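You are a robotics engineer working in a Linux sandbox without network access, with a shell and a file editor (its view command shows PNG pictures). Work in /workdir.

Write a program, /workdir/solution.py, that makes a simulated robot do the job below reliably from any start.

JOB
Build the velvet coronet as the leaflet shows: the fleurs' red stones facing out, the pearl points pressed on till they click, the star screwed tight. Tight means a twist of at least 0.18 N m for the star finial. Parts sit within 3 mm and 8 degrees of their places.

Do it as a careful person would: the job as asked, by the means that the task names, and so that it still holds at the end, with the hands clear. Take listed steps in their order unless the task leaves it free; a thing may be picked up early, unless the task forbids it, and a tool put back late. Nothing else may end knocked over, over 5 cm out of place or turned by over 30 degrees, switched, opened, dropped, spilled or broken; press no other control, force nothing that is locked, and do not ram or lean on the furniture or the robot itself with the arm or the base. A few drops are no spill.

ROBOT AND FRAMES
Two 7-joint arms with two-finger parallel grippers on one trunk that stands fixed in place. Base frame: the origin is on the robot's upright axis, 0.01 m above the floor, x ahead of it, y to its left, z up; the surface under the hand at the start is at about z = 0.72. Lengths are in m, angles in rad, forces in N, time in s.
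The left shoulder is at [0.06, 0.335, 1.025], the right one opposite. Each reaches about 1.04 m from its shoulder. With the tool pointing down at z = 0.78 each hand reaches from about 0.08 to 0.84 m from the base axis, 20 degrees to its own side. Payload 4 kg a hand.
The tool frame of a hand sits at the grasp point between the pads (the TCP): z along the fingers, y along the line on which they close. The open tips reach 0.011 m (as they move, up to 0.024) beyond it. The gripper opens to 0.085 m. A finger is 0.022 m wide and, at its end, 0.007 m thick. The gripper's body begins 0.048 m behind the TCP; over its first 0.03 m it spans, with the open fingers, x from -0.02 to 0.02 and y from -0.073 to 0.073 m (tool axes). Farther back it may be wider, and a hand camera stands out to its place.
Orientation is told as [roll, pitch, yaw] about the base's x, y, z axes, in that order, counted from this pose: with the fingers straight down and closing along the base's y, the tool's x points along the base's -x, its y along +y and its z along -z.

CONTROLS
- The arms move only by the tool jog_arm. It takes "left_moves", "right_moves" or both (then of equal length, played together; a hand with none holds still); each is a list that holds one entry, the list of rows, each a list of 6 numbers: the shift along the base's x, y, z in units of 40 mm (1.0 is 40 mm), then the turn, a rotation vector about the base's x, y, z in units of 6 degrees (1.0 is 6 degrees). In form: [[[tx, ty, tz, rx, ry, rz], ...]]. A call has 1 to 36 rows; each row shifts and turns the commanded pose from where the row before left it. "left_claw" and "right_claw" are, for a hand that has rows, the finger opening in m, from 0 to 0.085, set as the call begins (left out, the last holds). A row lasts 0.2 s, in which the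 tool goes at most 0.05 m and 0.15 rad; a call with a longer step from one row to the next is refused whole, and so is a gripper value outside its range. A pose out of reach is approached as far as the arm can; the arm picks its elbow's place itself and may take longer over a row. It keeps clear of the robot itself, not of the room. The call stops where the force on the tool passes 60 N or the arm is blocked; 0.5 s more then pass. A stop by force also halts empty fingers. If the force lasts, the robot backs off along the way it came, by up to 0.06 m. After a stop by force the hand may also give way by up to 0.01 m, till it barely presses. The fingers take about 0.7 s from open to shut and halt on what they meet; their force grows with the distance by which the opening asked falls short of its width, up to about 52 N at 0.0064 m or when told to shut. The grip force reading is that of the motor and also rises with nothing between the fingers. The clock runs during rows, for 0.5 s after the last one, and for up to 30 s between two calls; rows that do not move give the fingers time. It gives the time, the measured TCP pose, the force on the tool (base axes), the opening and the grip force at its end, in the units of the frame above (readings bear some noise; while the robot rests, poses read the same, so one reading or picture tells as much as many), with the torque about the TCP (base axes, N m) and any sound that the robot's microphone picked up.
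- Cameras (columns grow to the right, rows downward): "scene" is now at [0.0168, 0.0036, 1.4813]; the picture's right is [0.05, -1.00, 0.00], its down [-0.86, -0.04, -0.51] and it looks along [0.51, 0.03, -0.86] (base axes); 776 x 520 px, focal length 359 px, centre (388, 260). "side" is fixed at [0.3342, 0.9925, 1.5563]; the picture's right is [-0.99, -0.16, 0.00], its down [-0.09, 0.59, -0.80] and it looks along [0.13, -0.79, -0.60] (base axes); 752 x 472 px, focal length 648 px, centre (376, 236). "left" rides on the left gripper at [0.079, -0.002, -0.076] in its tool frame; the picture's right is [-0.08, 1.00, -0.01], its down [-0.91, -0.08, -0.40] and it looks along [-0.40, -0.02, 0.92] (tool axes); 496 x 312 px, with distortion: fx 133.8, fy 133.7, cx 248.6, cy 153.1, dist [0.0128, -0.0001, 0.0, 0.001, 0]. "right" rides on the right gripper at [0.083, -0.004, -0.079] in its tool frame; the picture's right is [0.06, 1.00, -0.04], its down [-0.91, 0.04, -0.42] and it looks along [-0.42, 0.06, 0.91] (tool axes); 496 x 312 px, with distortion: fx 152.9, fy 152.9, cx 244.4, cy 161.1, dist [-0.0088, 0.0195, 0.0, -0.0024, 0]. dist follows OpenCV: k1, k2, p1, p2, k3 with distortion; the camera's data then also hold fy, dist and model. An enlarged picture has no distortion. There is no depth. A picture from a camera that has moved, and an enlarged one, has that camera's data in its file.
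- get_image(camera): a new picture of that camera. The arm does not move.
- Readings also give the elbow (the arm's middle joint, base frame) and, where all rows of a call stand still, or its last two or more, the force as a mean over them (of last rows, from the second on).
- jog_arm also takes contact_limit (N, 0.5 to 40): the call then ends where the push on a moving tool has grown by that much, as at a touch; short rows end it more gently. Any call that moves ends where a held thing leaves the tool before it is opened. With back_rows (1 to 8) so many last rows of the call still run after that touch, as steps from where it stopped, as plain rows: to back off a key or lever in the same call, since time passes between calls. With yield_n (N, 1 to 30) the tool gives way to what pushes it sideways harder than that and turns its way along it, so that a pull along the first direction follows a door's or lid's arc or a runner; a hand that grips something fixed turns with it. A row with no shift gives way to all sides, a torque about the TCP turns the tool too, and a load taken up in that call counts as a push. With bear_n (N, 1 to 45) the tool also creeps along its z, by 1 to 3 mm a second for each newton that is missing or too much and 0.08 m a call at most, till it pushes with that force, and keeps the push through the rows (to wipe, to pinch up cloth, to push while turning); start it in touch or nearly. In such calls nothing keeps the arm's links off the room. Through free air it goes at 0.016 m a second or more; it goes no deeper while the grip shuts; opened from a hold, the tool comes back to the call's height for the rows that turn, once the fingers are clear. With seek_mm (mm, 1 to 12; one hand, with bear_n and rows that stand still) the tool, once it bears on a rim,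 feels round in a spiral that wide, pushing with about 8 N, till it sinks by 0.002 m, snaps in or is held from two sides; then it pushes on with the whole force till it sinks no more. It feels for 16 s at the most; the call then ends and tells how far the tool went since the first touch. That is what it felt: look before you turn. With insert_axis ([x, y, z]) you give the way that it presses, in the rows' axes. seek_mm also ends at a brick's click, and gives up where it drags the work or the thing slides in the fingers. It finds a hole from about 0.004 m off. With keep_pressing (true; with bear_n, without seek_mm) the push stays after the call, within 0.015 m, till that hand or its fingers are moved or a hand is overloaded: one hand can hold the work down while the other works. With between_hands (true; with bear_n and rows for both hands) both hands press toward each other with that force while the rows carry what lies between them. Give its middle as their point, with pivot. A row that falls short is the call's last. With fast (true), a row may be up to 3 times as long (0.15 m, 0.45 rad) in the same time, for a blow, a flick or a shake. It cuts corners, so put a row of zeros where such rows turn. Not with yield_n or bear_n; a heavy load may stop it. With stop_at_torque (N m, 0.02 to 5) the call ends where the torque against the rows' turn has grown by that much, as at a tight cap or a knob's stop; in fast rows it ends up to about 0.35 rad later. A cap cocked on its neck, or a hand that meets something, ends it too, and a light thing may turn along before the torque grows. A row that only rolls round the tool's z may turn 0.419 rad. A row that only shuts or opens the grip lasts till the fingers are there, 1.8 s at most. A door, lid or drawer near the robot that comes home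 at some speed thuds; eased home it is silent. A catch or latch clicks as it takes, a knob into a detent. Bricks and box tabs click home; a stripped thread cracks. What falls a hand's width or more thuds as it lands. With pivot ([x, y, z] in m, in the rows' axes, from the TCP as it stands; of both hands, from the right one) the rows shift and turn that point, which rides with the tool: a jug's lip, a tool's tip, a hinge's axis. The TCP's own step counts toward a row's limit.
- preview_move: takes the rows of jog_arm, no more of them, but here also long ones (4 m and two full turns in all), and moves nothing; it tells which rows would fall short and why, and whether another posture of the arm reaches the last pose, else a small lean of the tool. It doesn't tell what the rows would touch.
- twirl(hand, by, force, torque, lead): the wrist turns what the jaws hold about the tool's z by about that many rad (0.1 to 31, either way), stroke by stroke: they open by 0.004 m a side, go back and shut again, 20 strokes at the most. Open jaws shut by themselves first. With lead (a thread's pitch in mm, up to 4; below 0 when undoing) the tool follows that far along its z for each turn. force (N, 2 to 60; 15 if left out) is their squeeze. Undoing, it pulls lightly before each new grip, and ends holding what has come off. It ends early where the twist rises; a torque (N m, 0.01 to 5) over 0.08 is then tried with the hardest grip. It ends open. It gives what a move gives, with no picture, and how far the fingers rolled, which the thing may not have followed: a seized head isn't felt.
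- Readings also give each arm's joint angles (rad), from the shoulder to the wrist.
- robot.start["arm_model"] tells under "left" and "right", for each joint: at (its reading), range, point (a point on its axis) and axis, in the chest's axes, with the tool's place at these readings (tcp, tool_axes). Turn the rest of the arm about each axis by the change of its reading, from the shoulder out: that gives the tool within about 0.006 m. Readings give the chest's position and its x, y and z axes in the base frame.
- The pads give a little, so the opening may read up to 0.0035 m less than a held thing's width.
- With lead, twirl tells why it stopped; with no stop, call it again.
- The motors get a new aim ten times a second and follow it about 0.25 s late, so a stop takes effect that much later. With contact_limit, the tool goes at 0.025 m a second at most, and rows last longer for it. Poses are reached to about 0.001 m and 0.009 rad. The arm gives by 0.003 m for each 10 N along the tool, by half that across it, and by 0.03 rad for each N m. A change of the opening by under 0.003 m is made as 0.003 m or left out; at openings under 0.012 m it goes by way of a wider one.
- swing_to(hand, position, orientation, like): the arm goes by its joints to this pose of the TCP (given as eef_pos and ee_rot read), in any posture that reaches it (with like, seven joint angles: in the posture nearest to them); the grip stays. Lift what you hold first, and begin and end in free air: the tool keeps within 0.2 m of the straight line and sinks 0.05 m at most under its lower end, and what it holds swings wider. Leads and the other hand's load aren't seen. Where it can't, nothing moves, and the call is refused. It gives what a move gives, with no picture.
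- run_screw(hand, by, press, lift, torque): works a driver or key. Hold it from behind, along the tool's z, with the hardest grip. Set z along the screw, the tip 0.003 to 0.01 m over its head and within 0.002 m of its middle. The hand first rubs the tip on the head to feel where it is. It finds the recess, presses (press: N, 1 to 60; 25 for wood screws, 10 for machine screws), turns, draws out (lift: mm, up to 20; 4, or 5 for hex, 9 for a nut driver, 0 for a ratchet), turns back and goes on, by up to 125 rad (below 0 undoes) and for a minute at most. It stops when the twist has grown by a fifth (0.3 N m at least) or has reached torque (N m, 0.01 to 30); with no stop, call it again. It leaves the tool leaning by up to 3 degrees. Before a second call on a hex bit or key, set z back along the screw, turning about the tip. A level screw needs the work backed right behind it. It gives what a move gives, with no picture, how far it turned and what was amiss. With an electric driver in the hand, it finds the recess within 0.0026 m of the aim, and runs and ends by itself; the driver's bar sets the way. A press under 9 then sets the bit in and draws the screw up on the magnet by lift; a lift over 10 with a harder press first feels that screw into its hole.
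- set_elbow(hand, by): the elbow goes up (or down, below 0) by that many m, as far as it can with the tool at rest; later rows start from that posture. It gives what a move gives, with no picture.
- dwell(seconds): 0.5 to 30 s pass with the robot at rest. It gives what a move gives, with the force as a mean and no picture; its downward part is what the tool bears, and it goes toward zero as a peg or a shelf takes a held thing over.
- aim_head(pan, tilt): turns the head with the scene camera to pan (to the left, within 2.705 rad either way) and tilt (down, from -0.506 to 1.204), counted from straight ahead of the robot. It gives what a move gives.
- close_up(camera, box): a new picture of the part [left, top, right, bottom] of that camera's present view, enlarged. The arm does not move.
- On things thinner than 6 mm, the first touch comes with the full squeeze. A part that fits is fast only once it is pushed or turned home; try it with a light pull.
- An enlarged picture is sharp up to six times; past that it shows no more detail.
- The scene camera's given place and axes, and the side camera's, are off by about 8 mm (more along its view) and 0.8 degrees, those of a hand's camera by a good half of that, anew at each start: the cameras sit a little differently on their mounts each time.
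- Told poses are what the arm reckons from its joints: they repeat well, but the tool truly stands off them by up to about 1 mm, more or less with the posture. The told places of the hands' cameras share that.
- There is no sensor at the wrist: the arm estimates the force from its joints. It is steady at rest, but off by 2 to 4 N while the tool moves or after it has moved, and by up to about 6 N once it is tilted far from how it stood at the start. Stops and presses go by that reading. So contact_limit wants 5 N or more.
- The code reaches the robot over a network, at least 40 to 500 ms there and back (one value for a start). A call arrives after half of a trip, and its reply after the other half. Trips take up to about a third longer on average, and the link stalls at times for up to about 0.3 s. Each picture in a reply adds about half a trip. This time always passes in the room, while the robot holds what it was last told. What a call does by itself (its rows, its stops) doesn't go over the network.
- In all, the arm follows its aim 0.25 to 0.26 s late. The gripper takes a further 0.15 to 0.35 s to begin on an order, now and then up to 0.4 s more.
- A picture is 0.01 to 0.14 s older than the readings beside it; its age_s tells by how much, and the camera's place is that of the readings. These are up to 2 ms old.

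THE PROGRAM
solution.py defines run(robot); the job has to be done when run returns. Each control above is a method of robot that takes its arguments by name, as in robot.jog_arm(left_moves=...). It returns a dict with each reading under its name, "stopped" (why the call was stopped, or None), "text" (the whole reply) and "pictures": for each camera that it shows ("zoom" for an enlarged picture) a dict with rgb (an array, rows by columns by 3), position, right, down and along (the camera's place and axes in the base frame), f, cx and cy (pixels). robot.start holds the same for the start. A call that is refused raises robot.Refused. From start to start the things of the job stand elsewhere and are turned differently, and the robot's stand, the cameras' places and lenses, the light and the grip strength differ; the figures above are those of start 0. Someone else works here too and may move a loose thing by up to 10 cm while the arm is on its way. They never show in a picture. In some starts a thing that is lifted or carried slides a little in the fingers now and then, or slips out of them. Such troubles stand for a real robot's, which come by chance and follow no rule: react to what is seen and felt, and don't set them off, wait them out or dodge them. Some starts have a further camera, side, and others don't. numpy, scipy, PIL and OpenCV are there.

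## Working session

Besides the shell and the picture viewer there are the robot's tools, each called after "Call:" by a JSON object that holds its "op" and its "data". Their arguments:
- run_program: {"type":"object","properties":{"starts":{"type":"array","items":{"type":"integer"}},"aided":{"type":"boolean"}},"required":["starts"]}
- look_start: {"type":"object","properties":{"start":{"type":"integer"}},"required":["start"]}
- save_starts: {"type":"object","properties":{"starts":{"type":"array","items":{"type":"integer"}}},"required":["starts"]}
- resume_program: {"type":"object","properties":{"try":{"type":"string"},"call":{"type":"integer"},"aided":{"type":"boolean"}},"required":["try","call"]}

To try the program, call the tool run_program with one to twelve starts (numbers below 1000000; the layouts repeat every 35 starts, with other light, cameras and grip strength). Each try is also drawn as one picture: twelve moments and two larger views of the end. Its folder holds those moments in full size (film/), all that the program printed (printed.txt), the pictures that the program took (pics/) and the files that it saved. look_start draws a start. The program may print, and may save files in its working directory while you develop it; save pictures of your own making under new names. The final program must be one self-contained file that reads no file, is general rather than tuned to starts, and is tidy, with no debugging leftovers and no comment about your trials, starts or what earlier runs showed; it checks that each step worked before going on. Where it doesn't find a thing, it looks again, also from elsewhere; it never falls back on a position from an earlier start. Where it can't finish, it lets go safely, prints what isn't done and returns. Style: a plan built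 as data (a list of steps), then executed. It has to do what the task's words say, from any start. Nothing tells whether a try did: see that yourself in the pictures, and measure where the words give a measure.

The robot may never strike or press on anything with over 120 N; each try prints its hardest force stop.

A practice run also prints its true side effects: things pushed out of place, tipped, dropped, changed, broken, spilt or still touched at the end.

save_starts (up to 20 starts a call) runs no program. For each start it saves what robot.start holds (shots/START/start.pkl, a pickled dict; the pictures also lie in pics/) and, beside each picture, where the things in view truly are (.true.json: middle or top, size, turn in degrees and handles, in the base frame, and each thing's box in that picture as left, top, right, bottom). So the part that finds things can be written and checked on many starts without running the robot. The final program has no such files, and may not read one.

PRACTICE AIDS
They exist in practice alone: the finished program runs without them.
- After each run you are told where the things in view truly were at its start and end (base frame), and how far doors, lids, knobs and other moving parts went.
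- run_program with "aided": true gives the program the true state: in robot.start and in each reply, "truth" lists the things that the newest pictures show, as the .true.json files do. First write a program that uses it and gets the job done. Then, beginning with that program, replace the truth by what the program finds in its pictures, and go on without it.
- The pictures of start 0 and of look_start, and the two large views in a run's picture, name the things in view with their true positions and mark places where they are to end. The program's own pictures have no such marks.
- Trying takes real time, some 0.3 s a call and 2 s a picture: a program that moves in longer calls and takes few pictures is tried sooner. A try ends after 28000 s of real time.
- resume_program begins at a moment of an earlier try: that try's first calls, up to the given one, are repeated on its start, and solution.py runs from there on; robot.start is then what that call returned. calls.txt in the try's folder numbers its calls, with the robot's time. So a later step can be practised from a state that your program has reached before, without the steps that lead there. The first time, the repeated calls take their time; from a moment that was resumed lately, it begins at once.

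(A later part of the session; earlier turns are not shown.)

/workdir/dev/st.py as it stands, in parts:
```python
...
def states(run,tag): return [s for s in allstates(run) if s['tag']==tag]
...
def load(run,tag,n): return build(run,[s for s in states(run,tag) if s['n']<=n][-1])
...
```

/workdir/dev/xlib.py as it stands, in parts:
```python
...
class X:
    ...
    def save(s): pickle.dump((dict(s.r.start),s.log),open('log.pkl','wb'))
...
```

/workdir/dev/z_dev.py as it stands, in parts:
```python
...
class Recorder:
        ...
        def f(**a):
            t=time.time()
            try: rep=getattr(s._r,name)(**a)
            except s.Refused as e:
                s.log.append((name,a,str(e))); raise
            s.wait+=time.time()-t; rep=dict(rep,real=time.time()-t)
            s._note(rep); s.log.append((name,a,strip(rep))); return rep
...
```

```bash
cd /workdir && cat src/k_work.py
```

```text
# ---------------------------------------------------------------- handling the parts

HOVER = 0.015
THREAD, PITCH = 5.9, 0.8
TIGHT = 0.5
ROUND_THE_STAR = 0.064


@dataclass(frozen=True)
class Step:
    """A part, its seat on the band (angle in degrees, the rest in mm), and what makes it fast there.

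    level is the height of the seated part's foot, entry that at which it meets the band.
    A part that stays loose in the finished coronet is looked at once more at the end.
    """
    name: str
    angle: float
    radius: float
    level: float
    entry: float
    yaw: float = 0
    fasten: str = "leave"
    stays_loose: bool = False

    def __str__(self):
        return f"the {self.name}" + (f" at {self.angle} degrees" if self.radius else "")


class Fitter:
    """Carries out the steps."""

    def __init__(self, rig, bench, overview):
        self.rig, self.bench = rig, bench
        self.sight, self.mover = Sight(rig, bench), Mover(rig, bench)
        self.seated, self.doubted_grip, self.not_taken = {}, None, []
        self.sight.survey(self.sight.learn_grounds(overview))

    def seat(self, step):
        mm, half = self.bench.mm, self.bench.kinds[step.name].half
        return (self.bench.band.pose @ turn(z=step.angle * DEG) @ shift(step.radius * mm, 0, step.level * mm + half)
                @ turn(z=step.yaw * DEG))

    def drop(self, step):
        return (step.entry - step.level) * self.bench.mm

    def planner(self, step, part):
        return Planner(self.rig, self.bench, part, self.seat(step), self.drop(step) + HOVER)

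    def holder(self):
        return next((arm for arm in self.rig.arms.values() if arm.load), None)

    def arm_near(self, point):
        return self.rig.arms["left" if point[1] > 0 else "right"]

    def stand_clear(self):
        for arm in self.rig.arms.values():
            self.mover.park(arm)

    # looking

    def overview(self):
        """A view of the whole bench, in which the band is found anew."""
        self.stand_clear()
        view = self.rig.cameras["scene"].look(survey_points(self.bench.board.pose), (3, 2))
        self.sight.follow_band(view)
        return self.sight.learn_grounds(view)

    def close_views(self, arm, point, radius, tiles=(1, 1)):
        """Two views of what is round a point, from different sides."""
        self.mover.park(arm.other)
        views = []
        for spot in self.mover.two_lookouts(arm, point, radius):
            self.mover.travel(arm, spot)
            views.append(self.sight.learn_grounds(arm.camera.look(point + ball(radius, 0, "space", 8).points, tiles)))
        return views

    def views_all_over(self):
        """One view after the other: from the head, then from the hands over the band and along the table."""
        yield self.overview()
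        grid = apply(self.bench.board.pose, list(itertools.product((0.1, -0.1, 0.3, -0.3), (0.13, -0.1), (0,))))
        for point in (self.bench.band.position, *grid):
            with suppress(Trouble):
                yield from self.close_views(self.arm_near(point), point, 0.13, (2, 2))

    def search(self, kind):
        """Looks for the missing parts of a kind till a close look has borne out each of them."""
        views = self.views_all_over()
        while (sought := self.bench.missing(kind)) and (view := next(views, None)):
            self.sight.survey(view)
            for part in (part for part in sought if part.known):
                with suppress(Trouble):
                    self.examine(part, self.arm_near(part.position))

    def choose(self, step):
        """The loose part that is easiest to take for a step, and an arm that can look at it.

        The bulky parts are looked for as well, since the hands have to keep clear of them.
        """
        for kind in (self.bench.kinds[step.name], *(kind for kind in self.bench.kinds.values() if kind.bulky)):
            self.search(kind)
        offers = [(self.planner(step, part).fetching(part.kind.standard(part.pose)), part)
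                  for part in self.bench.loose(step.name) if part.known]
        if not offers:
            raise Trouble(f"no {step.name} is to be seen")
        reach, part = min(offers, key=lambda offer: offer[0].cost)
        return part, reach.arm or self.arm_near(part.position)

    def examine(self, part, arm):
        """Looks closely at a part and at those round it."""
        views = self.close_views(arm, part.position, part.kind.radius + 0.035)
        neighbours = [other for other in self.bench.loose() if other.known and other is not part
                      and length(other.position - part.position) < 0.05
                      and any(view.shows(other.surroundings(5 * MM)).all() for view in views)]
        for thing in (part, *neighbours):
            self.sight.inspect(thing, views)
        if not part.known:
            arm.setbacks += [view.told @ inverse(arm.camera.mount) for view in views]
            raise Trouble(f"the {part.kind.name} is not where it seemed to be")
        return views

    def verify(self, step):
        """Checks that a part is in its seat: from where the hands are and, if that is not enough, closely."""
        part, reach = self.seated[step]
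        glances = [arm.camera.look(part.surroundings(8 * MM)) for arm in self.rig.arms.values()]
        if not self.sight.sees_in_place(part, glances):
            self.overview()
            views = self.close_views(reach.arm, part.position, part.kind.radius + 0.02)
            if not self.sight.sees_in_place(part, views):
                del self.seated[step]
                part.put(part.pose)
                self.sight.inspect(part, views, 2 * CONVINCING)
                raise Trouble(f"{step} is not in its place")

    def come_undone(self, steps):
        """Those of these finished steps whose parts are no longer in their seats."""
        view = self.overview()
        for step in steps:
            if not self.sight.sees_in_place(self.seated[step][0], [view]):
                with suppress(Trouble):
                    self.verify(step)
        return [step for step in steps if step not in self.seated]

    # carrying

    @staticmethod
    def close_in(reach):
        """Takes the open hand from just behind a grip to it, and shuts it."""
        arm, width = reach.arm, reach.grip.width
        arm.feel(reach.tool, step=4.5 * MM)
        if close(arm.pose, reach.tool, 2.5 * MM, 3 * DEG):
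            arm.set_fingers(0)
            if max(width - 5 * MM, 0.65 * width) < arm.opening < width + 3 * MM:
                return
        arm.setbacks.append(reach.tool)
        arm.set_fingers(reach.opening)
        arm.withdraw()
        raise Trouble("the fingers have not got hold of the part")

    def pick(self, step):
        """Takes up a part for a step. After two failures in a row, the parts that were tried are looked for afresh."""
        if len(self.not_taken) > 1:
            self.stand_clear()
            while self.not_taken:
                self.not_taken.pop().put(None)
        part, looker = self.choose(step)
        self.not_taken.append(part)
        views = self.examine(part, looker)
        part.put(part.kind.standard(part.pose))
        reach = self.planner(step, part).fetching(part.pose)
        if not reach:
            raise Trouble(f"there is no room to grip the {step.name}")
        arm = reach.arm
        self.mover.park(arm.other)
        self.mover.travel(arm, reach.tool @ shift(z=-BACK_OFF), opening=reach.opening)
        self.sight.confirm(part, [*views, self.sight.learn_grounds(arm.camera.look(part.surroundings(8 * MM)))])
        self.close_in(replace(reach, frame=moved(reach.frame, difference(reach.frame, part.pose) * (1, 1, 0, 0, 0, 1))))
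        arm.take(part, reach.grip)
        self.not_taken.clear()
        arm.slide(shift(z=0.03) @ arm.aim, 8 * MM)

    def hand_over(self, reach):
        taker, giver = reach.arm, reach.arm.other
        part = giver.load
        self.mover.park(taker)
        self.mover.travel(giver, reach.frame @ inverse(part.local))
        self.mover.travel(taker, reach.tool @ shift(z=-BACK_OFF), opening=reach.opening)
        self.sight.confirm(part, [arm.camera.look(part.surroundings(8 * MM)) for arm in (giver, taker)])
        self.close_in(replace(reach, frame=part.pose))
        taker.take(part, reach.grip)
        giver.load = None
        giver.set_fingers(giver.grip.width + 0.016)
        giver.withdraw()

    def lay_down(self, arm, planner):
        part = arm.load
        reach = planner.laying(arm, arm.hold, part.kind.steady)
        if reach.cost > 40:
            reach = planner.laying(arm, arm.hold, [part.kind.resting(part.pose)])
        if not reach:
            raise Trouble(f"there is no room to set the {part.kind.name} down")
        self.mover.park(arm.other)
        self.mover.travel(arm, shift(z=0.02) @ reach.tool)
        arm.feel(shift(z=-1.3 * MM) @ reach.tool)
        arm.release(reach.opening, part.pose)
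        arm.withdraw()

    def bring(self, step):
        """Gets a part over its seat, in a grip that can put it there."""
        for _ in range(12):
            arm = self.holder()
            if not arm:
                self.pick(step)
                continue
            planner = self.planner(step, arm.load)
            if reach := planner.seating(arm, arm.hold):
                self.mover.park(arm.other)
                self.mover.travel(arm, shift(z=self.drop(step) + HOVER) @ reach.tool)
                self.mover.watch(arm)
                self.sight.take_aim(arm)
                aimed = replace(reach, grip=arm.hold, frame=arm.load.kind.nearest(self.seat(step), arm.load.pose))
                if close(reach.tool, aimed.tool, 4 * MM, 5 * DEG):
                    return aimed
            elif reach := planner.handing(arm, arm.hold):
                self.hand_over(reach)
            else:
                self.lay_down(arm, planner)
        raise Trouble(f"the {step.name} cannot be brought over its place")

    def insert(self, step, reach):
        """Lowers the load till it bears on its seat. Where it catches on the way, it is tried a little aside."""
        arm, height = reach.arm, self.drop(step) + 3 * MM
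        for aside in (0, *(1.6 * MM * np.exp(2j * np.pi * np.arange(6) / 6))):
            goal = shift(aside.real, aside.imag) @ reach.tool
            arm.slide(shift(z=height) @ goal, 6 * MM)
            touched = arm.feel(shift(z=-11 * MM) @ goal, 8)
            down = touched and abs(arm.pose - goal)[2, 3] < 3 * MM or self.has_clicked()
            if down and (step.fasten != "screw" or self.start_thread(arm)):
                return
            arm.slide(shift(z=height) @ goal, 6 * MM)
        arm.setbacks.append(reach.tool)
        arm.slide(shift(z=HOVER) @ arm.aim)
        raise Trouble(f"{step} has not gone in")

    # making fast

    def leave(self, part, reach):
        if part.carrier is not self.bench.band:
            arm = part.carrier
            arm.release(reach.opening, reach.frame, self.bench.band)
            arm.withdraw()

    def has_clicked(self):
        return self.rig.has_heard("snap")

    def press(self, part, reach):
        """Presses a part down till it has clicked: in the fingers, and if that won't do, under their tips."""
        if reach.arm.load:
            reach.arm.bear(48, self.has_clicked)
            self.leave(part, reach)
        if not self.has_clicked():
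            self.press_with_tips(part, reach.arm)
        if not self.has_clicked():
            self.overview()
            raise Trouble("it has not clicked")

    def press_with_tips(self, part, nearer):
        reach = Planner(self.rig, self.bench, part, part.pose, 0.02).pressing(nearer)
        if not reach:
            raise Trouble("there is no room to press on it")
        arm = reach.arm
        self.mover.park(arm.other)
        self.mover.travel(arm, shift(z=0.02) @ reach.tool, opening=0)
        arm.set_fingers(0)
        arm.feel(shift(z=-8 * MM) @ reach.tool, 6, 2 * MM)
        arm.bear(52, self.has_clicked)
        arm.ease()
        arm.slide(shift(z=0.03) @ reach.tool)
        arm.setbacks.append(reach.tool)

    def twist(self, arm, angle, **options):
        """Turns the tool clockwise about the post while it keeps pressing, and tells whether something stopped it."""
        post, count = pose(self.bench.band.position), int(angle / 0.14) + 1
        lean = difference(arm.pose, arm.aim)
        return arm.follow([moved(post @ turn(z=-angle * (i + 1) / count) @ inverse(post) @ arm.pose, lean)
                           for i in range(count)], pressing=True, **options)

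    def start_thread(self, arm):
        """Gives the load a short turn, and tells by a light pull whether the thread has taken it."""
        arm.bear(10)
        self.twist(arm, np.clip(arm.room(arm.roll), 8 * DEG, 20 * DEG))
        spot = arm.pose
        arm.slide(shift(z=2.5 * MM) @ spot, 6 * MM, pressing=True)
        return (arm.pose - spot)[2, 3] < 1.6 * MM

    def leave_on_post(self, arm, height):
        band = self.bench.band
        arm.release(ROUND_THE_STAR, shift(*band.position[:2], height) @ turn(z=heading(arm.load.pose)), band)

    def take_on_post(self, part):
        """Grips a part from straight above with the nearer hand, with room in the wrist to turn it on."""
        arm = self.arm_near(part.position)
        grip = min((grip for grip in part.kind.grips if grip.use == "fit"), key=lambda grip: grip.frame[2, 2])
        rooms = [arm.room(Posture(arm.hand, part.pose @ twin @ grip.frame).roll) for twin in part.kind.twins]
        part.put(part.pose @ part.kind.twins[np.argmax([room * (room < 2 * MOST_ROLL) for room in rooms])], part.carrier)
        self.mover.park(arm.other)
        self.mover.travel(arm, part.pose @ grip.frame, opening=ROUND_THE_STAR)
        self.close_in(Reach(arm, grip, part.pose, ROUND_THE_STAR))
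        arm.take(part, grip)
        return arm

    def tighten(self, arm):
        """Turns on in small steps, and tells whether the load has got tight in them."""
        arm.bear(28)
        torques = [0]
        while len(torques) < 10 and np.mean(torques[-2:]) < TIGHT:
            self.twist(arm, 12 * DEG)
            torques.append(arm.reading("ft_torque")[2])
        arm.ease()
        return np.mean(torques[-2:]) >= TIGHT

    def screw(self, part, reach):
        """Screws a part down stroke by stroke, bearing on it so that the band stays put, till it is tight."""
        bottom = reach.frame[2, 3] - THREAD * self.bench.mm
        height, snug = np.clip(part.position[2], bottom, reach.frame[2, 3]), False
        if arm := self.holder():
            self.leave_on_post(arm, height)
        for _ in range(30):
            arm = self.take_on_post(part)
            if snug and self.tighten(arm):
                return self.leave_on_post(arm, bottom)
            angle = np.clip(arm.room(arm.roll) - 0.3, 0, np.pi)
            arm.bear(20)
            snug = self.twist(arm, angle, stop_at_torque=0.25)
            height = max(height - PITCH * self.bench.mm * angle / (2 * np.pi), bottom)
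            self.leave_on_post(arm, height)
        raise Trouble("it does not get tight")

    # whole steps

    def take_stock(self, step):
        """Deals with a part that a hand had when a try failed.

        A grip that fails twice is given up. A part that has slid up behind the pads is to be
        let out with the fingers wide open. One that has slipped out is looked for in its seat
        if it was over it, and else all round.
        """
        arm, seat = self.holder(), self.seat(step)
        if not arm:
            return
        self.rig.call("dwell", seconds=0.5)
        if not arm.has_lost_hold:
            arm.grip = self.doubted_grip = replace(arm.grip, use="shift" if arm.grip is self.doubted_grip else arm.grip.use)
        elif arm.opening > 1.5 * MM:
            arm.take(arm.load, replace(arm.grip, use="shift", width=WIDE_OPEN - 0.014))
        elif length((arm.load.pose - seat)[:2, 3]) < 0.01:
            frame = pose(seat[:3, 3]) @ turn(z=heading(arm.load.pose))
            self.seated[step] = arm.load, Reach(arm, arm.grip, frame, arm.grip.width + 4 * MM)
            self.leave(*self.seated[step])
        else:
            arm.load.put(None)
            arm.load = None

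    def mount(self, step):
        """Puts a part in its seat and makes it fast. Called again, it goes on from where it has got to."""
        self.take_stock(step)
        if step not in self.seated:
            reach = self.bring(step)
            self.insert(step, reach)
            self.seated[step] = reach.arm.load, reach
        elif not self.holder():
            self.verify(step)
        getattr(self, step.fasten)(*self.seated[step])
        self.verify(step)

    def let_go(self, step):
        """Leaves a part that is still held in its seat or on the felt, and takes both hands clear."""
        self.take_stock(step)
        if step in self.seated:
            self.leave(*self.seated[step])
        elif arm := self.holder():
            self.lay_down(arm, self.planner(step, arm.load))
        self.stand_clear()

    def work_off(self, steps):
        """Carries out the steps in their order, and takes each off the list once it is done."""
        while steps:
            self.rig.start_afresh()
            try:
                persist(14, self.mount, steps[0])
            except Trouble:
                persist(3, self.let_go, steps[0])
                raise
            steps.pop(0)
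        persist(3, self.stand_clear)


def persist(tries, action, *arguments):
    """Does something again till it works."""
    for _ in range(tries - 1):
        with suppress(Trouble):
            return action(*arguments)
    return action(*arguments)


# ---------------------------------------------------------------- the plan

PLAN = [
    *(Step("fleur", angle, RIM, level=25.3, entry=40.4, yaw=-90, stays_loose=True) for angle in (0, 90, 180, 270)),
    *(Step("pearl point", angle, RIM, level=42.3, entry=49.8, fasten="press") for angle in (45, 135, 225, 315)),
    Step("dome", 0, 0, level=19.2, entry=148.1),
    Step("silver arch", 0, 0, level=19.2, entry=78),
    Step("gold arch", 90, 0, level=19.2, entry=78),
    Step("collar", 0, 0, level=104.3, entry=148.1),
    Step("orb", 0, 0, level=113.9, entry=148.1),
    Step("star", 0, 0, level=146.2, entry=148.1, fasten="screw"),
]


def run(robot):
    rig, steps = Rig(robot), list(PLAN)
    try:
        bench, overview = persist(4, take_bearings, rig, [step.name for step in steps])
        fitter = Fitter(rig, bench, overview)
        fitter.work_off(steps)
        steps = persist(3, fitter.come_undone, [step for step in PLAN if step.stays_loose])
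        fitter.work_off(steps)
    except Trouble as trouble:
        print(f"Stopped: {trouble}.")
    print(f"Not done: {', '.join(map(str, steps))}." if steps else "The coronet is built.")
```

```bash
cd /workdir && cut -c1-200 runs/042_start121/trace.txt | sed -n '150,260p'; cat runs/042_start121/printed.txt | tail -40
```

```text
[480] TROUBLE the part has slipped
[480] STEP the collar clock 760.70
[489] survey co:177,-53 or:278,1 st:348,4
[495]  inspect collar (177.3 -53.0 5.5) 0.58 t2
[503]  inspect collar (176.4 -52.9 6.0) 0.58 t176
[506]  confirm (0.1 -0.1 -0.2 -1.5 1.1 -0.1) 0.57 low -0.14 t6
[506]  close_in left fit tilt4 w31 open39 cost 2.0
[508]  gripped 30.80 (0.3 -0.5 0.2 -0.2 0.2 0.2)
[517]  aim (0.9 -0.3 0.7 1.1 -7.7 -0.1) band (0.4 -0.1 -0.1) t0 part t8
[527]  aim (-0.3 -0.0 -0.3 -0.6 0.6 -0.2) band (-0.2 -0.1 -0.0) t0 part t1
[527]  insert left fit tilt6 w31 open45 cost 1.4
[529]   ! jog_arm touch 
[529]  inserted (0.6 -0.5 0.5 0.0 -0.1 -0.1) F (0.1 -0.9 0.3)
[534]  inplace True 0.48 (0.4 -0.5 0.0 0.5 0.8 2.5) t0
[534] STEP the orb clock 836.40
[542]  inspect orb (277.1 0.1 14.9) 0.36 t2
[547]  confirm (0.1 0.1 -0.1 -1.2 -0.3 -0.0) 0.37 low 0.82 t1
[547]  close_in left fit tilt2 w33 open47 cost 0.5
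[549]  gripped 32.10 (-0.2 0.0 -0.8 -0.1 -0.1 -0.2)
[558]  aim (-0.1 0.6 0.1 0.2 0.6 0.2) band (-0.3 0.0 0.0) t0 part t1
[558]  insert left fit tilt2 w33 open47 cost 0.1
[560]   ! jog_arm touch 
[560]  inserted (-0.1 -0.3 -0.1 -0.2 -0.0 0.0) F (-0.9 0.4 2.3)
[565]  inplace True 0.44 (0.3 -0.8 0.5 0.8 0.3 -1.3) t0
[565] STEP the star clock 887.30
[573]  inspect star (348.2 3.8 -2.4) 0.39 t100
[578]  confirm (-0.1 0.4 0.6 2.3 -1.5 0.3) 0.38 low 0.66 t100
[578]  close_in right shift tilt0 w40 open48 cost 11.9
[580]  gripped 40.00 (-0.0 -0.0 0.4 -0.0 -0.1 -0.1)
[581]  laying right shift tilt6 w40 open48 cost 6.5 (-210.0 -100.0 7.8)
[594]  inspect star (-211.3 -99.8 6.6) 0.58 t99
[599]  confirm (-0.0 0.0 0.0 1.3 -1.6 0.0) 0.66 low 0.33 t100
[599]  close_in left pass tilt12 w20 open28 cost 5.1
[601]  gripped 20.90 (-0.1 0.6 0.7 0.0 0.1 0.1)
[602]  hand_over (-200.0 0.0 90.0)
[608]  confirm (-0.2 -0.2 0.2 -0.7 -0.3 1.6) 0.57 low 73.02 t54
[608]  close_in right fit tilt54 w6 open20 cost 0.7
[610]  gripped 6.40 (1.4 0.9 0.4 -0.1 -0.1 0.0)
[622]  aim (0.1 0.0 -0.2 0.1 -0.2 0.2) band (0.2 0.1 -0.1) t0 part t0
[622]  insert right fit tilt0 w6 open20 cost 0.0
[624]   ! jog_arm touch 
[626]  twist 20.00 did 20.11 z 144.85 yaw 160.00 T 0.12 F (0.8 3.9 5.6) w 6.00 j7 0.45
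[627]  thread False lag (-0.6 -1.2 0.5 0.1 -0.2 -0.0) F (1.3 1.7 -3.8) band t0
[630]   ! jog_arm touch 
[633]  twist 20.00 did 19.82 z 144.75 yaw 160.18 T 0.21 F (-0.1 3.8 6.8) w 6.00 j7 0.45
[634]  thread True lag (0.0 -0.3 1.2 0.2 -0.2 -0.1) F (0.3 3.2 -4.4) band t0
[634]  inserted (3.0 0.7 -0.2 0.2 0.2 -19.8) F (0.3 3.2 -4.4)
[640]  close_in left fit tilt0 w6 open64 cost inf
[642]  gripped 6.00 (-0.5 -0.4 -0.1 -0.1 -0.3 0.1)
[646]  twist 180.00 did 179.80 z 145.42 yaw 160.31 T 0.01 F (2.7 0.9 21.8) w 6.00 j7 0.80
[650]  close_in left fit tilt0 w6 open64 cost inf
[652]  gripped 6.00 (-0.8 -0.2 -0.2 -0.0 -0.1 -0.3)
[656]  twist 180.00 did 180.21 z 144.74 yaw 160.11 T -0.15 F (1.5 2.5 21.4) w 6.00 j7 0.79
[660]  close_in left fit tilt0 w6 open64 cost inf
[662]  gripped 6.00 (0.3 0.2 -1.1 -0.1 0.2 -0.2)
[666]  twist 180.00 did 179.86 z 144.34 yaw 160.25 T -0.12 F (1.9 2.4 22.6) w 6.00 j7 0.78
[670]  close_in left fit tilt0 w6 open64 cost inf
[672]  gripped 6.00 (0.8 1.1 -0.3 -0.0 -0.1 -0.2)
[676]  twist 180.00 did 180.09 z 144.03 yaw 160.15 T -0.04 F (3.4 -3.1 18.4) w 6.00 j7 0.77
[680]  close_in left fit tilt0 w6 open64 cost inf
[682]  gripped 6.00 (0.7 -0.2 -1.4 0.1 0.3 -0.3)
[686]  twist 180.00 did 179.52 z 143.92 yaw 160.58 T 0.03 F (3.4 -2.7 21.1) w 6.00 j7 0.76
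[690]  close_in left fit tilt0 w6 open64 cost inf
[692]  gripped 6.00 (0.1 0.4 -0.0 -0.0 0.0 -0.3)
[696]  twist 180.00 did 179.69 z 143.23 yaw 160.89 T -0.06 F (1.6 -1.7 21.5) w 6.00 j7 0.75
[700]  close_in left fit tilt0 w6 open64 cost inf
[702]  gripped 6.00 (0.1 0.2 -0.6 -0.1 0.2 -0.3)
[706]  twist 180.00 did 180.09 z 142.93 yaw 160.85 T -0.09 F (1.0 -0.1 21.7) w 6.00 j7 0.74
[710]  close_in left fit tilt0 w6 open64 cost inf
[712]  gripped 6.00 (-0.5 0.7 -0.9 0.2 0.1 -0.3)
[716]  twist 180.00 did 180.21 z 142.53 yaw 160.65 T -0.19 F (-0.8 0.7 21.7) w 6.00 j7 0.74
[720]  close_in left fit tilt0 w6 open64 cost inf
[722]  gripped 6.00 (-0.6 0.5 -0.1 0.2 0.1 -0.4)
[726]  twist 180.00 did 180.26 z 142.13 yaw 160.38 T -0.15 F (-0.1 2.0 20.9) w 6.00 j7 0.74
[730]  close_in left fit tilt0 w6 open64 cost inf
[732]  gripped 6.00 (-1.1 -0.0 -0.3 0.4 0.1 0.0)
[736]  twist 180.00 did 179.75 z 141.83 yaw 160.58 T -0.10 F (-1.7 1.0 22.9) w 6.00 j7 0.73
[740]  close_in left fit tilt0 w6 open64 cost inf
[742]  gripped 6.00 (-1.3 0.6 -0.9 0.3 0.1 0.1)
[745]   ! jog_arm the torque grew by the amount asked 
[745]  twist 180.00 did 86.41 z 141.62 yaw 74.17 T -0.20 F (2.1 2.2 0.3) w 6.00 j7 -0.70
[749]  close_in left fit tilt0 w6 open64 cost inf
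[751]  gripped 6.00 (0.6 -0.8 -0.1 -0.1 -0.1 0.1)
[756]  twist 12.00 did 11.40 z 141.41 yaw 62.77 T 0.34 F (-0.1 -1.9 27.3) w 6.00 j7 -0.52
[757]  twist 12.00 did 11.69 z 141.41 yaw 51.08 T 0.40 F (-2.7 -0.9 27.6) w 6.40 j7 -0.34
[758]  twist 12.00 did 11.80 z 141.41 yaw 39.28 T 0.52 F (0.2 -4.8 26.6) w 6.40 j7 -0.16
[759]  twist 12.00 did 11.52 z 141.41 yaw 27.76 T 0.67 F (-0.5 -5.3 26.6) w 6.40 j7 0.01
[764]  inplace True 0.63 (-0.7 -0.9 0.6 1.4 0.6 1.9) t0
[772]  inplace True 0.49 (0.0 0.5 0.0 0.2 -0.1 0.9) t0
[772]  inplace True 0.57 (0.5 0.5 0.3 0.8 -1.4 2.4) t0
[772]  inplace True 0.36 (0.5 0.3 0.1 -1.2 -1.2 0.5) t0
[772]  inplace True 0.37 (0.3 0.4 0.2 0.1 -0.1 0.2) t0
The coronet is built.
real 2518 wait 2255 cpu 165 calls 772 pics 183
```

View /workdir/runs/042_start121/film.png

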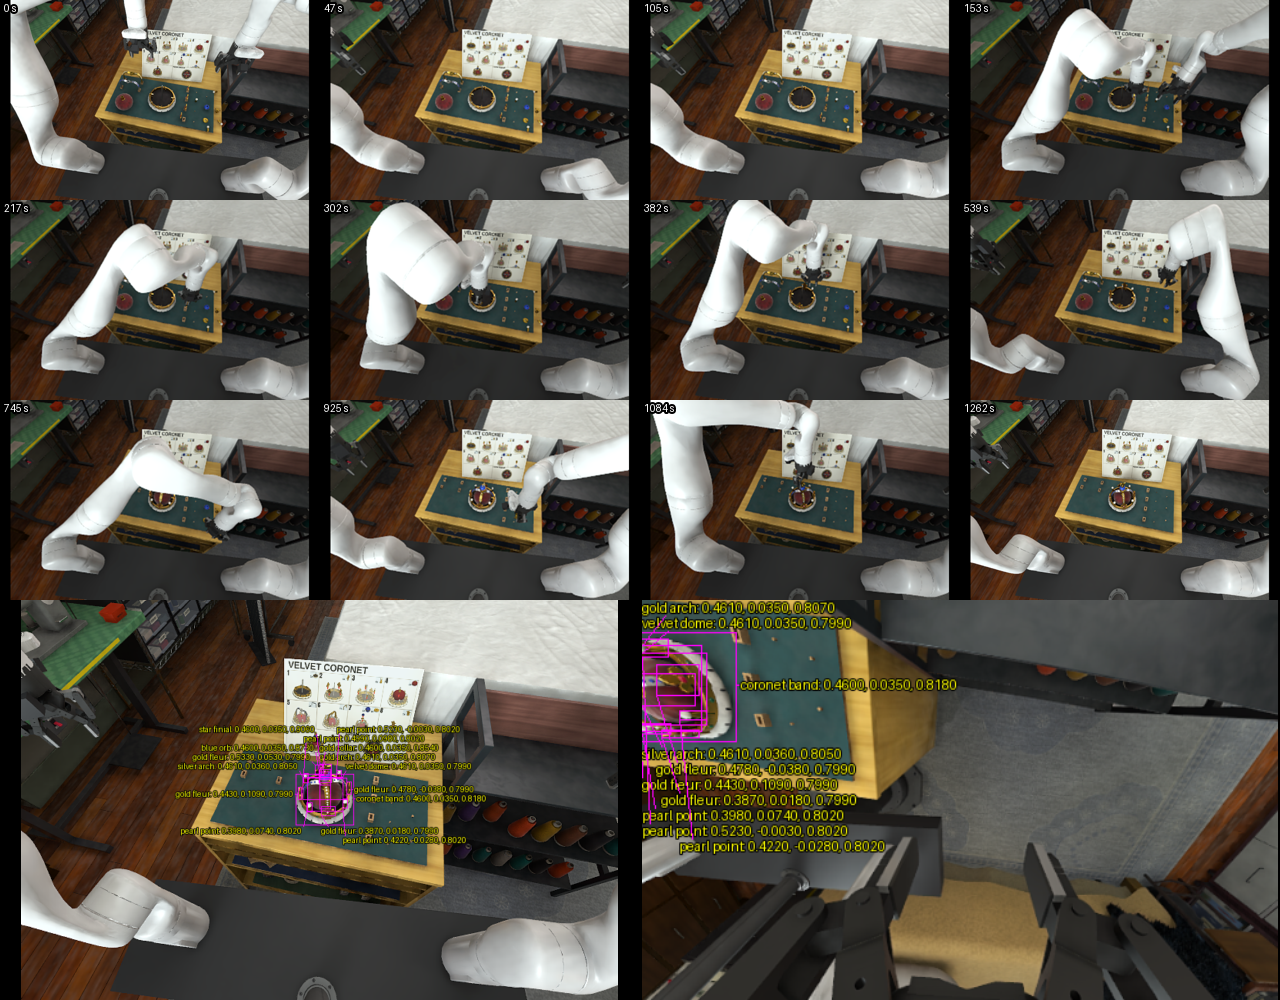

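```bash
cd /workdir && cat dev/st.py; cat dev/z_trace.py | head -120
```

```text
"""from st import *; S=states(run,tag); F,s=load(run,tag,n) (last state with that tag at or before call n)"""
from devlib import *
@lru_cache(None)
def rec(run): return pickle.load(open(f'/workdir/runs/{run}/rec.pkl','rb'))
@lru_cache(None)
def allstates(run): return pickle.load(open(f'/workdir/runs/{run}/states.pkl','rb'))
def states(run,tag): return [s for s in allstates(run) if s['tag']==tag]
catalogue=lru_cache(None)(catalogue)
import devlib; devlib.catalogue=catalogue
class Dummy:
    class Refused(Exception): pass
def build(run,s):
    d=Dummy(); d.start=Replay.un(rec(run)[0]); rig=Rig(d); rig.readings.update(s['readings'])
    b=Bench(s['band'],s['board'],s['size'],NAMES if s['parts'] else ())
    b.furnish(Thing(Kind("leaflet", leaflet_model(), 1, centred=False, grain=8),s['leaflet']),s['table'])
    for p,(l,c) in zip(b.parts,s['parts']): p.local,p.carrier=l,b.band if c=='band' else rig.arms.get(c)
    for h,(o,aim,l,g) in s['arms'].items():
        a=rig.arms[h]; a.offset,a.aim,a.load,a.grip=o,aim,None if l is None else b.parts[l],g and Grip(**g)
    for k,c in s['cams'].items(): rig.cameras[k].correction=c
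    F=Fitter.__new__(Fitter); F.rig,F.bench,F.sight,F.mover,F.seated=rig,b,Sight(rig,b),Mover(rig,b),{}
    s=dict(s)
    if s.get('reach'): r=s['reach']; s['reach']=Reach(rig.arms[r['arm']],Grip(**r['grip']),r['frame'],r['opening'],r['cost'])
    return F,s
def load(run,tag,n): return build(run,[s for s in states(run,tag) if s['n']<=n][-1])
def views_of(run,F,s,learn=True):
    V=[]
    for cam,n,bl,P in s['views']:
        v=View(pieced([Replay.un(rec(run)[1][i][2])['pictures']['zoom'] for i in (n if isinstance(n,range) else [n-1])]),[Solid(p,'robot') for p in bl]); v.pose=P
        V.append(F.sight.learn_grounds(v) if learn else v)
    return V
def tool_after(run,n,hand,offset=0):
    r=rec(run)[1][n-1][2]
    return pose(np.array(r[hand+'_eef_pos'])+offset,Rotation.from_euler('xyz',r[hand+'_ee_rot']).as_matrix())@DOWN
def tilt(T): return int(round(np.degrees(np.arccos(np.clip(-T[2,2],-1,1)))))
def rs(r): return '%s %s tilt%d w%.0f open%.0f cost %.1f'%(r.arm.hand,r.grip.use,tilt(r.tool),r.grip.width*1e3,r.opening*1e3,r.cost) if r and r.arm else 'NONE'

import re as re_
TRACE=[]
def log(*a):
    r=globals().get('REC'); n=(r.i if 'i' in vars(r) else len(r.log)) if r else 0
    TRACE.append('[%d] '%n+' '.join('%.2f'%x if isinstance(x,(float,np.floating)) else '('+' '.join('%.1f'%v for v in x)+')' if isinstance(x,np.ndarray) else str(x) for x in a))
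    if globals().get('ECHO'): print(TRACE[-1])
def spy(owner,name,after=None,before=None):
    if not isinstance(owner,dict) and isinstance(vars(owner)[name],staticmethod): setattr(owner,name,lambda s,*a,f0=getattr(owner,name):f0(*a))
    f=owner[name] if isinstance(owner,dict) else getattr(owner,name)
    def g(*a,**k):
        b=before(*a,**k) if before else None
        r=f(*a,**k)
        if after: after(r,b,*a,**k)
        return r
    if isinstance(owner,dict): owner[name]=g
    else: setattr(owner,name,g)
TN={'fleur':'gold fleur','dome':'velvet dome','collar':'gold collar','orb':'blue orb','star':'star finial','band':'coronet band'}
def yaw_of(T): return float(np.degrees(np.arctan2(T[1,0],T[0,0])))
def tilt_of(T): return int(round(np.degrees(np.arccos(np.clip(T[2,2],-1,1)))))
U=np.array([1e3]*3+[1/DEG]*3)
def vs(p):
    if not p.known: return 'LOST'
    c=[t for t in (REC.truth or []) if t['name']==TN.get(p.kind.name,p.kind.name)]
    if not c: return 't%d'%tilt_of(p.pose)
    q=apply(p.pose,(p.kind.corners.min(0)+p.kind.corners.max(0))/2); t=min(c,key=lambda t:length(t['centre']-q))
    return 'e(%.1f %.1f %.1f)'%tuple((q-t['centre'])*1e3)+' t%d/%d'%(tilt_of(p.pose),t['tilt'])
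def brd(b,p): return apply(inverse(b.board.pose),p.position)*1e3 if p.known else ''
def merit(S,p,views): return S.judged(p.kind,[S.screened(v,p) for v in views],p.pose,np.multiply(IN_PLACE,.6))[0] if p.known else 0.
def low(b,p):
    c=apply(p.pose,p.kind.corners); return float((c[:,2]-b.level(c)).min()*1e3)
def rs(r): return '%s %s tilt%d w%.0f open%.0f cost %.1f'%(r.arm.hand,r.grip.use,180-tilt_of(r.tool),r.grip.width*1e3,r.opening*1e3,r.cost)
def intool(arm,a,b): return along(inverse(arm.pose),difference(a,b))*U
_ti=Trouble.__init__
def _t(s,*a): _ti(s,*a); log('TROUBLE',*a)
Trouble.__init__=_t
spy(globals(),'take_bearings',lambda r,_,*a:log('bearings k',r[0].size*100,vs(r[0].band),'table',(difference(np.eye(4),inverse(r[0].board.pose)@r[0].table)*U)[[0,1,5]]))
spy(Sight,'survey',lambda r,_,S,*a:log('survey',*[p.kind.name[:2]+':'+('%.0f,%.0f'%tuple(brd(S.bench,p)[:2]) if p.known else 'MISS') for p in S.bench.loose()]))
spy(Sight,'inspect',lambda r,_,S,p,views,*a:log(' inspect',p.kind.name,brd(S.bench,p),merit(S,p,views),vs(p)))
spy(Sight,'confirm',lambda r,b,S,p,views:log(' confirm',difference(b,p.pose)*U,merit(S,p,views[-1:]),'low',low(S.bench,p),vs(p)),lambda S,p,v:p.pose)
#spy(Sight,'measure',lambda r,b,S,arm:log(' measure',intool(arm,b,arm.load.pose),merit(S,arm.load,[r]),vs(arm.load)),lambda S,arm:arm.load.pose)
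spy(Sight,'take_aim',lambda r,b,S,arm:log(' aim',intool(arm,arm.pose@b[0],arm.load.pose),'band',(difference(b[1],S.bench.band.pose)*U)[[0,1,5]],vs(S.bench.band),'part',vs(arm.load)),lambda S,arm:(arm.load.local,S.bench.band.pose))
spy(Sight,'sees_in_place',lambda r,_,S,p,views:log(' inplace',r,*(lambda m,f:(m,difference(p.pose,f)*U))(*S.judged(p.kind,[S.screened(v,p) for v in views],p.pose,FROM_NEAR)),vs(p)))
spy(Fitter,'mount',None,lambda F,st:log('STEP',st,'clock',F.rig.readings['clock']))
spy(Fitter,'close_in',lambda r,_,F,re:log(' gripped',re.arm.opening*1e3,difference(re.tool,re.arm.pose)*U),lambda F,re:log(' close_in',rs(re)))
spy(Fitter,'hand_over',None,lambda F,re:log(' hand_over',apply(inverse(F.bench.board.pose),re.frame[:3,3])*1e3))
spy(Planner,'laying',lambda re,_,P,*a:log(' laying',*((rs(re),apply(inverse(P.bench.board.pose),re.frame[:3,3])*1e3) if re else ['NONE'])))
spy(Fitter,'insert',lambda r,_,F,st,re:log(' inserted',difference(re.tool,re.arm.pose)*U,'F',re.arm.reading('force')),lambda F,st,re:log(' insert',rs(re)))
spy(Fitter,'twist',lambda r,b,F,arm,a,**k:log(' twist',a/DEG,'did',(b-yaw_of(arm.pose))%360,'z',(arm.load.position[2]-arm.load.kind.half-F.bench.band.position[2])/F.bench.mm,'yaw',(yaw_of(arm.load.pose)-yaw_of(F.bench.band.pose))%180,'T',float(arm.reading('ft_torque')[2]),'F',arm.reading('force'),'w',arm.opening*1e3,'j7',float(arm.reading('joint angles')[6])),lambda F,arm,*a,**k:yaw_of(arm.pose))
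spy(Fitter,'start_thread',lambda r,_,F,arm:log(' thread',bool(r),'lag',difference(arm.pose,arm.aim)*U,'F',arm.reading('force'),'band',vs(F.bench.band)))
spy(Arm,'bear',lambda r,b,arm,f,*a:f>40 and log(' bear',difference(b,arm.pose)*U,'F',arm.reading('force')),lambda arm,*a:arm.pose)
spy(Rig,'call',lambda r,_,rig,c,**k:(r.get('stopped') or r.get('heard') or 'out of reach' in r['text'] or 'fall short' in r['text']) and log('  !',c,(r.get('stopped') or '').split(': ',1)[-1].split(';')[0].replace('the force on the tool changed by as much as was asked','touch')[:70],r.get('heard') or '',*[re_.sub(r'(, \d+)+','',l)[:160] for l in r['text'].split('\n') if 'reach' in l or 'short' in l]))
STATES=[]
def note(tag,rig,b,**more):
    r=globals().get('REC'); n=(r.i if 'i' in vars(r) else len(r.log))
    nm=lambda c:None if c is None else getattr(c,'hand','band')
    for k,v in list(more.items()):
        if isinstance(v,Reach): more[k]=dict(arm=v.arm.hand,grip=vars(v.grip),frame=v.frame,opening=v.opening,cost=v.cost) if v.arm else None
    STATES.append(dict(n=n,tag=tag,band=b.band.pose,board=b.board.pose,size=b.size,leaflet=b.leaflet.pose,table=b.table,parts=[(p.local,nm(p.carrier)) for p in b.parts],
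        readings={k:v for k,v in rig.readings.items() if k!='pictures'},arms={h:(a.offset,a.aim,b.parts.index(a.load) if a.load else None,a.grip and vars(a.grip)) for h,a in rig.arms.items()},
        cams={k:c.correction for k,c in rig.cameras.items()},**more))
spy(Planner,'fetching',lambda r,_,P,f:note('fetch',P.arms[0].rig,P.bench,reach=r,frame=f,seat=P.seats[0],kind=P.kind.name))
spy(Fitter,'close_in',None,lambda F,re:note('close_in',F.rig,F.bench,reach=re))
spy(Fitter,'insert',None,lambda F,st,re:note('insert',F.rig,F.bench,reach=re,step=PLAN.index(st)))
spy(Fitter,'mount',None,lambda F,st:note('mount',F.rig,F.bench,step=PLAN.index(st)))
spy(Mover,'travel',None,lambda M,arm,*g,opening=None:note('travel',M.rig,M.bench,hand=arm.hand,goals=g,opening=opening))
for _n in ('inspect','confirm','sees_in_place'): spy(Sight,_n,None,lambda S,p,v,*a,_n=_n:note(_n,S.rig,S.bench,part=S.bench.parts.index(p),views=[x.key for x in v]))
def ncall(*a): return REC.i if 'i' in vars(REC) else len(REC.log)
def _key(v,b,cam,*a): v.key=(cam.name,range(b,ncall()),[s.points for s in v.blinds],v.pose)
spy(Camera,'look',_key,ncall)
```

```bash
cd /workdir/dev && python3 - <<'E'
import pickle, numpy as np, glob
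for d in sorted(glob.glob('/workdir/runs/042_*')+glob.glob('/workdir/runs/040_*')):
    try: S=pickle.load(open(d+'/states.pkl','rb'))
    except Exception as e: continue
    out=[];last=None
    for s in S:
        T=s['band']; y=np.degrees(np.arctan2(T[1,0],T[0,0])); 
        if last is None or abs(y-last[0])>1 or np.linalg.norm(T[:2,3]-last[1])>0.003:
            out.append('%d:%.1f(%.0f,%.0f)'%(s['n'],y,T[0,3]*1e3,T[1,3]*1e3)); last=(y,T[:2,3])
    print(d[-12:],*out, 'end',S[-1]['n'])
E
ls /workdir/runs/042_start121/film /workdir/runs/042_start121/pics | head -30
```

```text
040_start100 6:-92.1(503,-46) 9:-92.1(491,-41) 12:-92.1(487,-34) 18:-92.1(482,-41) 21:-92.1(489,-45) 24:-92.1(484,-44) 29:-92.1(484,-36) 32:-92.1(478,-36) 35:-92.1(495,-41) 38:-92.1(481,-32) 41:-92.1(491,-47) 44:-92.1(481,-51) 53:-91.9(488,-40) 717:-93.0(489,-38) end 731
040_start132 6:-103.5(624,59) 9:-103.5(625,51) 12:-103.5(626,48) 21:-103.5(628,51) 24:-103.5(630,46) 29:-103.5(627,51) 32:-103.5(630,47) 35:-103.5(628,52) 38:-103.5(630,46) 41:-103.5(629,51) 492:-98.5(635,47) end 640
/040_start55 6:-83.6(433,-3) 9:-83.6(457,5) 12:-83.6(452,10) 15:-83.6(452,14) 18:-83.6(437,0) 21:-83.6(444,13) 24:-83.6(451,-4) 29:-83.6(447,1) 32:-83.6(443,8) 38:-83.6(451,7) 41:-83.6(451,10) 44:-83.6(443,11) 53:-84.7(446,7) 775:-83.1(445,6) end 775
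/040_start58 6:-85.0(438,60) 9:-85.0(441,53) 12:-85.0(441,59) 15:-85.0(440,54) 18:-85.0(442,58) 21:-85.0(438,58) 29:-85.0(442,56) 35:-85.0(441,51) 41:-85.0(433,54) 44:-85.0(439,59) 53:-84.7(439,56) end 771
/040_start59 6:-92.0(371,-24) 9:-92.0(383,-16) 12:-92.0(387,-14) 15:-92.0(381,-10) 18:-92.0(388,-11) 21:-92.0(383,-16) 24:-92.0(385,-9) 29:-92.0(385,-12) 32:-92.0(376,-10) 35:-92.0(381,-20) 41:-92.0(386,-8) 44:-92.0(382,-11) 131:-91.2(383,-14) end 723
/040_start60 6:-95.1(531,36) 9:-95.1(561,27) 12:-95.1(562,33) 15:-95.1(564,39) 18:-95.1(560,36) 21:-95.1(557,34) 24:-95.1(553,33) 29:-95.1(563,31) 32:-95.1(559,38) 35:-95.1(564,26) 38:-95.1(556,34) 41:-95.1(556,30) 53:-95.4(560,34) 702:-96.5(563,36) end 716
/040_start63 6:-97.4(614,58) 9:-97.4(619,51) 12:-97.4(617,55) 15:-97.4(611,60) 18:-97.4(608,57) 21:-97.4(608,51) 29:-97.4(612,51) 35:-97.4(610,55) 38:-97.4(613,52) 44:-97.4(618,54) 53:-97.2(613,53) end 794
/040_start64 6:-85.2(555,-22) 9:-85.2(550,-3) 15:-85.2(536,-10) 18:-85.2(547,6) 21:-85.2(537,-4) 24:-85.2(533,-14) 29:-85.2(545,-11) 32:-85.2(542,-2) 35:-85.2(539,-0) 38:-85.2(550,-6) 41:-85.2(543,-2) 44:-85.2(540,1) 53:-85.5(541,-5) end 757
/040_start66 6:-58.3(550,31) 9:-58.3(564,35) 12:-58.3(562,29) 15:-58.3(551,41) 18:-58.3(640,41) 21:-58.3(621,31) 24:-58.3(630,37) 29:-58.3(624,38) 32:-58.3(628,26) 35:-58.3(622,42) 38:-58.3(629,26) 41:-58.3(628,42) 56:-58.4(619,31) 59:-58.4(634,36) 62:-58.4(632,29) 65:-58.4(627,30) 68:-58.4(634,46) 71:-58.4(618,31) 74:-58.4(624,37) 82:-58.4(629,26) 85:-58.4(622,42) 88:-58.4(629,26) 91:-58.4(629,42) 101:-57.8(625,34) end 819
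/040_start67 6:-74.4(498,63) 9:-74.4(477,47) 12:-74.4(486,53) 15:-74.4(487,46) 18:-74.4(483,56) 21:-74.4(481,53) 38:-74.4(477,56) 41:-74.4(485,51) 137:-74.4(482,52) end 726
/040_start97 6:-103.4(621,52) 9:-103.4(631,47) 12:-103.4(634,49) 15:-103.4(628,53) 18:-103.4(630,56) 21:-103.4(622,51) 32:-103.4(628,44) 35:-103.4(622,59) 38:-103.4(628,51) 41:-103.4(633,56) 44:-103.4(637,51) 53:-103.5(628,50) 830:-104.5(629,52) end 830
042_start111 6:-80.1(667,26) 9:-80.1(666,35) 12:-80.1(671,34) 15:-80.1(679,47) 18:-80.1(677,37) 21:-80.1(674,46) 24:-80.1(670,47) 29:-80.1(667,43) 32:-80.1(670,42) 35:-80.1(680,40) 38:-80.1(675,44) 41:-80.1(675,35) 53:-79.4(674,40) end 788
042_start112 6:-76.1(462,56) 9:-76.1(450,71) 12:-76.1(454,75) 15:-76.1(454,58) 18:-76.1(450,63) 21:-76.1(461,64) 29:-76.1(454,69) 32:-76.1(452,67) 35:-76.1(455,72) 41:-76.1(457,65) 44:-76.1(453,65) end 669
042_start113 6:-75.4(488,52) 9:-75.4(479,61) 12:-75.4(486,58) 15:-75.4(471,54) 18:-75.4(474,58) 21:-75.4(483,52) 24:-75.4(475,51) 29:-75.4(484,63) 32:-75.4(481,66) 35:-75.4(486,50) 38:-75.4(481,54) 41:-75.4(473,49) 44:-75.4(470,57) 51:-75.9(478,57) end 789
042_start114 6:-94.9(494,78) 9:-94.9(483,79) 12:-94.9(488,72) 15:-94.9(482,75) 18:-94.9(478,71) 21:-94.9(485,75) 24:-94.9(480,67) 29:-94.9(486,73) 32:-94.9(480,69) 35:-94.9(482,72) 41:-94.9(481,75) 44:-94.9(487,75) 53:-94.6(484,73) end 708
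042_start115 6:-76.7(438,152) 9:-76.7(451,156) 12:-76.7(449,163) 15:-76.7(453,154) 18:-76.7(456,157) 24:-76.7(455,162) 29:-76.7(462,163) 32:-76.7(459,160) 35:-76.7(452,155) 38:-76.7(464,152) 41:-76.7(445,159) 44:-76.7(444,168) 53:-76.8(453,159) end 725
042_start116 6:-96.3(563,0) 9:-96.3(555,5) 12:-96.3(554,13) 18:-96.3(550,9) 21:-96.3(553,4) 24:-96.3(549,7) 29:-96.3(545,9) 32:-96.3(550,3) 35:-96.3(543,13) 38:-96.3(552,22) 41:-96.3(558,5) 44:-96.3(550,-3) 53:-97.3(553,9) 770:-100.6(554,10) end 770
042_start117 6:-127.0(632,36) 9:-127.0(650,59) 12:-127.0(648,56) 15:-127.0(634,54) 18:-127.0(645,65) 21:-127.0(632,53) 24:-127.0(637,56) 29:-127.0(640,59) 32:-127.0(641,49) 35:-127.0(636,60) 38:-127.0(643,50) 41:-127.0(641,62) 51:-126.6(640,56) 501:-125.0(639,57) 530:-126.6(640,57) 772:-127.7(640,57) end 772
042_start118 6:-101.0(627,8) 9:-101.0(626,28) 12:-101.0(623,23) 15:-101.0(615,16) 18:-101.0(622,21) 21:-101.0(623,17) 24:-101.0(626,16) 29:-101.0(628,24) 32:-101.0(631,15) 35:-101.0(617,19) 38:-101.0(626,12) 41:-101.0(617,27) 44:-101.0(624,31) 53:-100.7(623,20) 277:-99.8(627,23) end 731
042_start119 6:-79.4(483,31) 9:-79.4(471,41) 12:-79.4(464,48) 15:-79.4(469,54) 18:-79.4(461,47) 21:-79.4(465,51) 24:-79.4(472,46) 29:-79.4(467,45) 32:-79.4(470,42) 35:-79.4(463,47) 38:-79.4(465,42) 41:-79.4(468,52) 44:-79.4(465,52) 53:-79.2(467,47) end 781
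042_start121 6:-96.1(464,44) 9:-96.1(461,40) 12:-96.1(465,37) 15:-96.1(457,36) 21:-96.1(464,35) 24:-96.1(458,34) 29:-96.1(459,41) 32:-96.1(463,37) 35:-96.1(461,32) 38:-96.1(455,39) 41:-96.1(459,37) 44:-96.1(458,31) 53:-96.2(461,37) 772:-76.6(461,35) end 772
042_start122 6:-100.8(576,55) 9:-100.8(585,52) 12:-100.8(582,60) 15:-100.8(569,59) 18:-100.8(572,69) 21:-100.8(566,51) 24:-100.8(569,53) 29:-100.8(570,57) 35:-100.8(575,60) 38:-100.8(573,63) 41:-100.8(577,57) 44:-100.8(574,53) 53:-100.2(574,58) end 832
/workdir/runs/042_start121/film:
00_0s.png
01_47s.png
02_105s.png
03_153s.png
04_217s.png
05_302s.png
06_382s.png
07_539s.png
08_745s.png
09_925s.png
10_1084s.png
11_1262s.png

/workdir/runs/042_start121/pics:
000_left.json
000_left.png
000_right.json
000_right.png
000_scene.json
000_scene.png
000_side.json
000_side.png
007_zoom.json
007_zoom.png
008_zoom.json
008_zoom.png
012_zoom.json
012_zoom.png
015_zoom.json
```

```bash
cd /workdir && python3 - <<'E'
from PIL import Image
ims=[Image.open('runs/042_start121/film/'+n) for n in ('09_925s.png','10_1084s.png','11_1262s.png')]
print(ims[0].size)
W,H=ims[0].size
o=Image.new('RGB',(1500,500))
for i,m in enumerate(ims):
    cx,cy=W*0.505,H*0.49; r=W*0.08
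    o.paste(m.crop((int(cx-r),int(cy-r),int(cx+r),int(cy+r))).resize((500,500),Image.LANCZOS),(500*i,0))
o.save('view/a.png')
E
sed -n '620,660p;740,772p' runs/042_start121/calls.txt | cut -c1-220; ls runs/042_start121/pics | tail -30 | tr '\n' ' '
```

```text
(640, 400)
620 993.9 s close_up
621 994.0 s close_up
622 994.2 s close_up
623 996.6 s jog_arm
624 998.2 s jog_arm
625 999.2 s jog_arm
626 1000.4 s jog_arm
627 1001.4 s jog_arm
628 1002.8 s jog_arm
629 1003.5 s jog_arm
630 1005.6 s jog_arm
631 1006.6 s jog_arm
632 1007.4 s jog_arm
633 1008.6 s jog_arm
634 1009.6 s jog_arm
635 1010.4 s jog_arm
636 1012.4 s jog_arm
637 1012.5 s preview_move
638 1017.0 s jog_arm
639 1017.2 s preview_move
640 1023.8 s jog_arm
641 1024.6 s jog_arm
642 1026.8 s jog_arm
643 1027.8 s jog_arm
644 1028.8 s jog_arm
645 1029.6 s jog_arm
646 1036.3 s jog_arm
647 1037.6 s jog_arm
648 1039.4 s jog_arm
649 1039.5 s preview_move
650 1044.7 s jog_arm
651 1045.5 s jog_arm
652 1047.5 s jog_arm
653 1048.7 s jog_arm
654 1049.7 s jog_arm
655 1050.5 s jog_arm
656 1055.9 s jog_arm
657 1056.9 s jog_arm
658 1058.7 s jog_arm
659 1058.9 s preview_move
660 1064.0 s jog_arm
740 1229.1 s jog_arm
741 1229.9 s jog_arm
742 1232.5 s jog_arm
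743 1233.7 s jog_arm
744 1234.7 s jog_arm
745 1237.9 s jog_arm
746 1238.7 s jog_arm
747 1240.7 s jog_arm
748 1240.8 s preview_move
749 1241.8 s jog_arm
750 1242.6 s jog_arm
751 1244.6 s jog_arm
752 1245.6 s jog_arm
753 1246.5 s jog_arm
754 1247.5 s jog_arm
755 1248.3 s jog_arm
756 1249.3 s jog_arm
757 1250.3 s jog_arm
758 1251.3 s jog_arm
759 1252.3 s jog_arm
760 1253.5 s jog_arm
761 1254.3 s jog_arm
762 1256.3 s jog_arm
763 1256.4 s close_up
764 1256.6 s close_up
765 1256.9 s preview_move
766 1261.0 s jog_arm
767 1261.1 s close_up
768 1261.3 s close_up
769 1261.5 s close_up
770 1261.7 s close_up
771 1261.9 s close_up
772 1262.1 s close_up
649_zoom.json 649_zoom.png 657_zoom.json 657_zoom.png 658_zoom.json 658_zoom.png 670_zoom.json 670_zoom.png 671_zoom.json 671_zoom.png 672_zoom.json 672_zoom.png 673_zoom.json 673_zoom.png 818_zoom.json 818_zoom.png 819_zoom.json 819_zoom.png 822_zoom.json 822_zoom.png 823_zoom.json 823_zoom.png 824_zoom.json 824_zoom.png 825_zoom.json 825_zoom.png 826_zoom.json 826_zoom.png 827_zoom.json 827_zoom.png 
```

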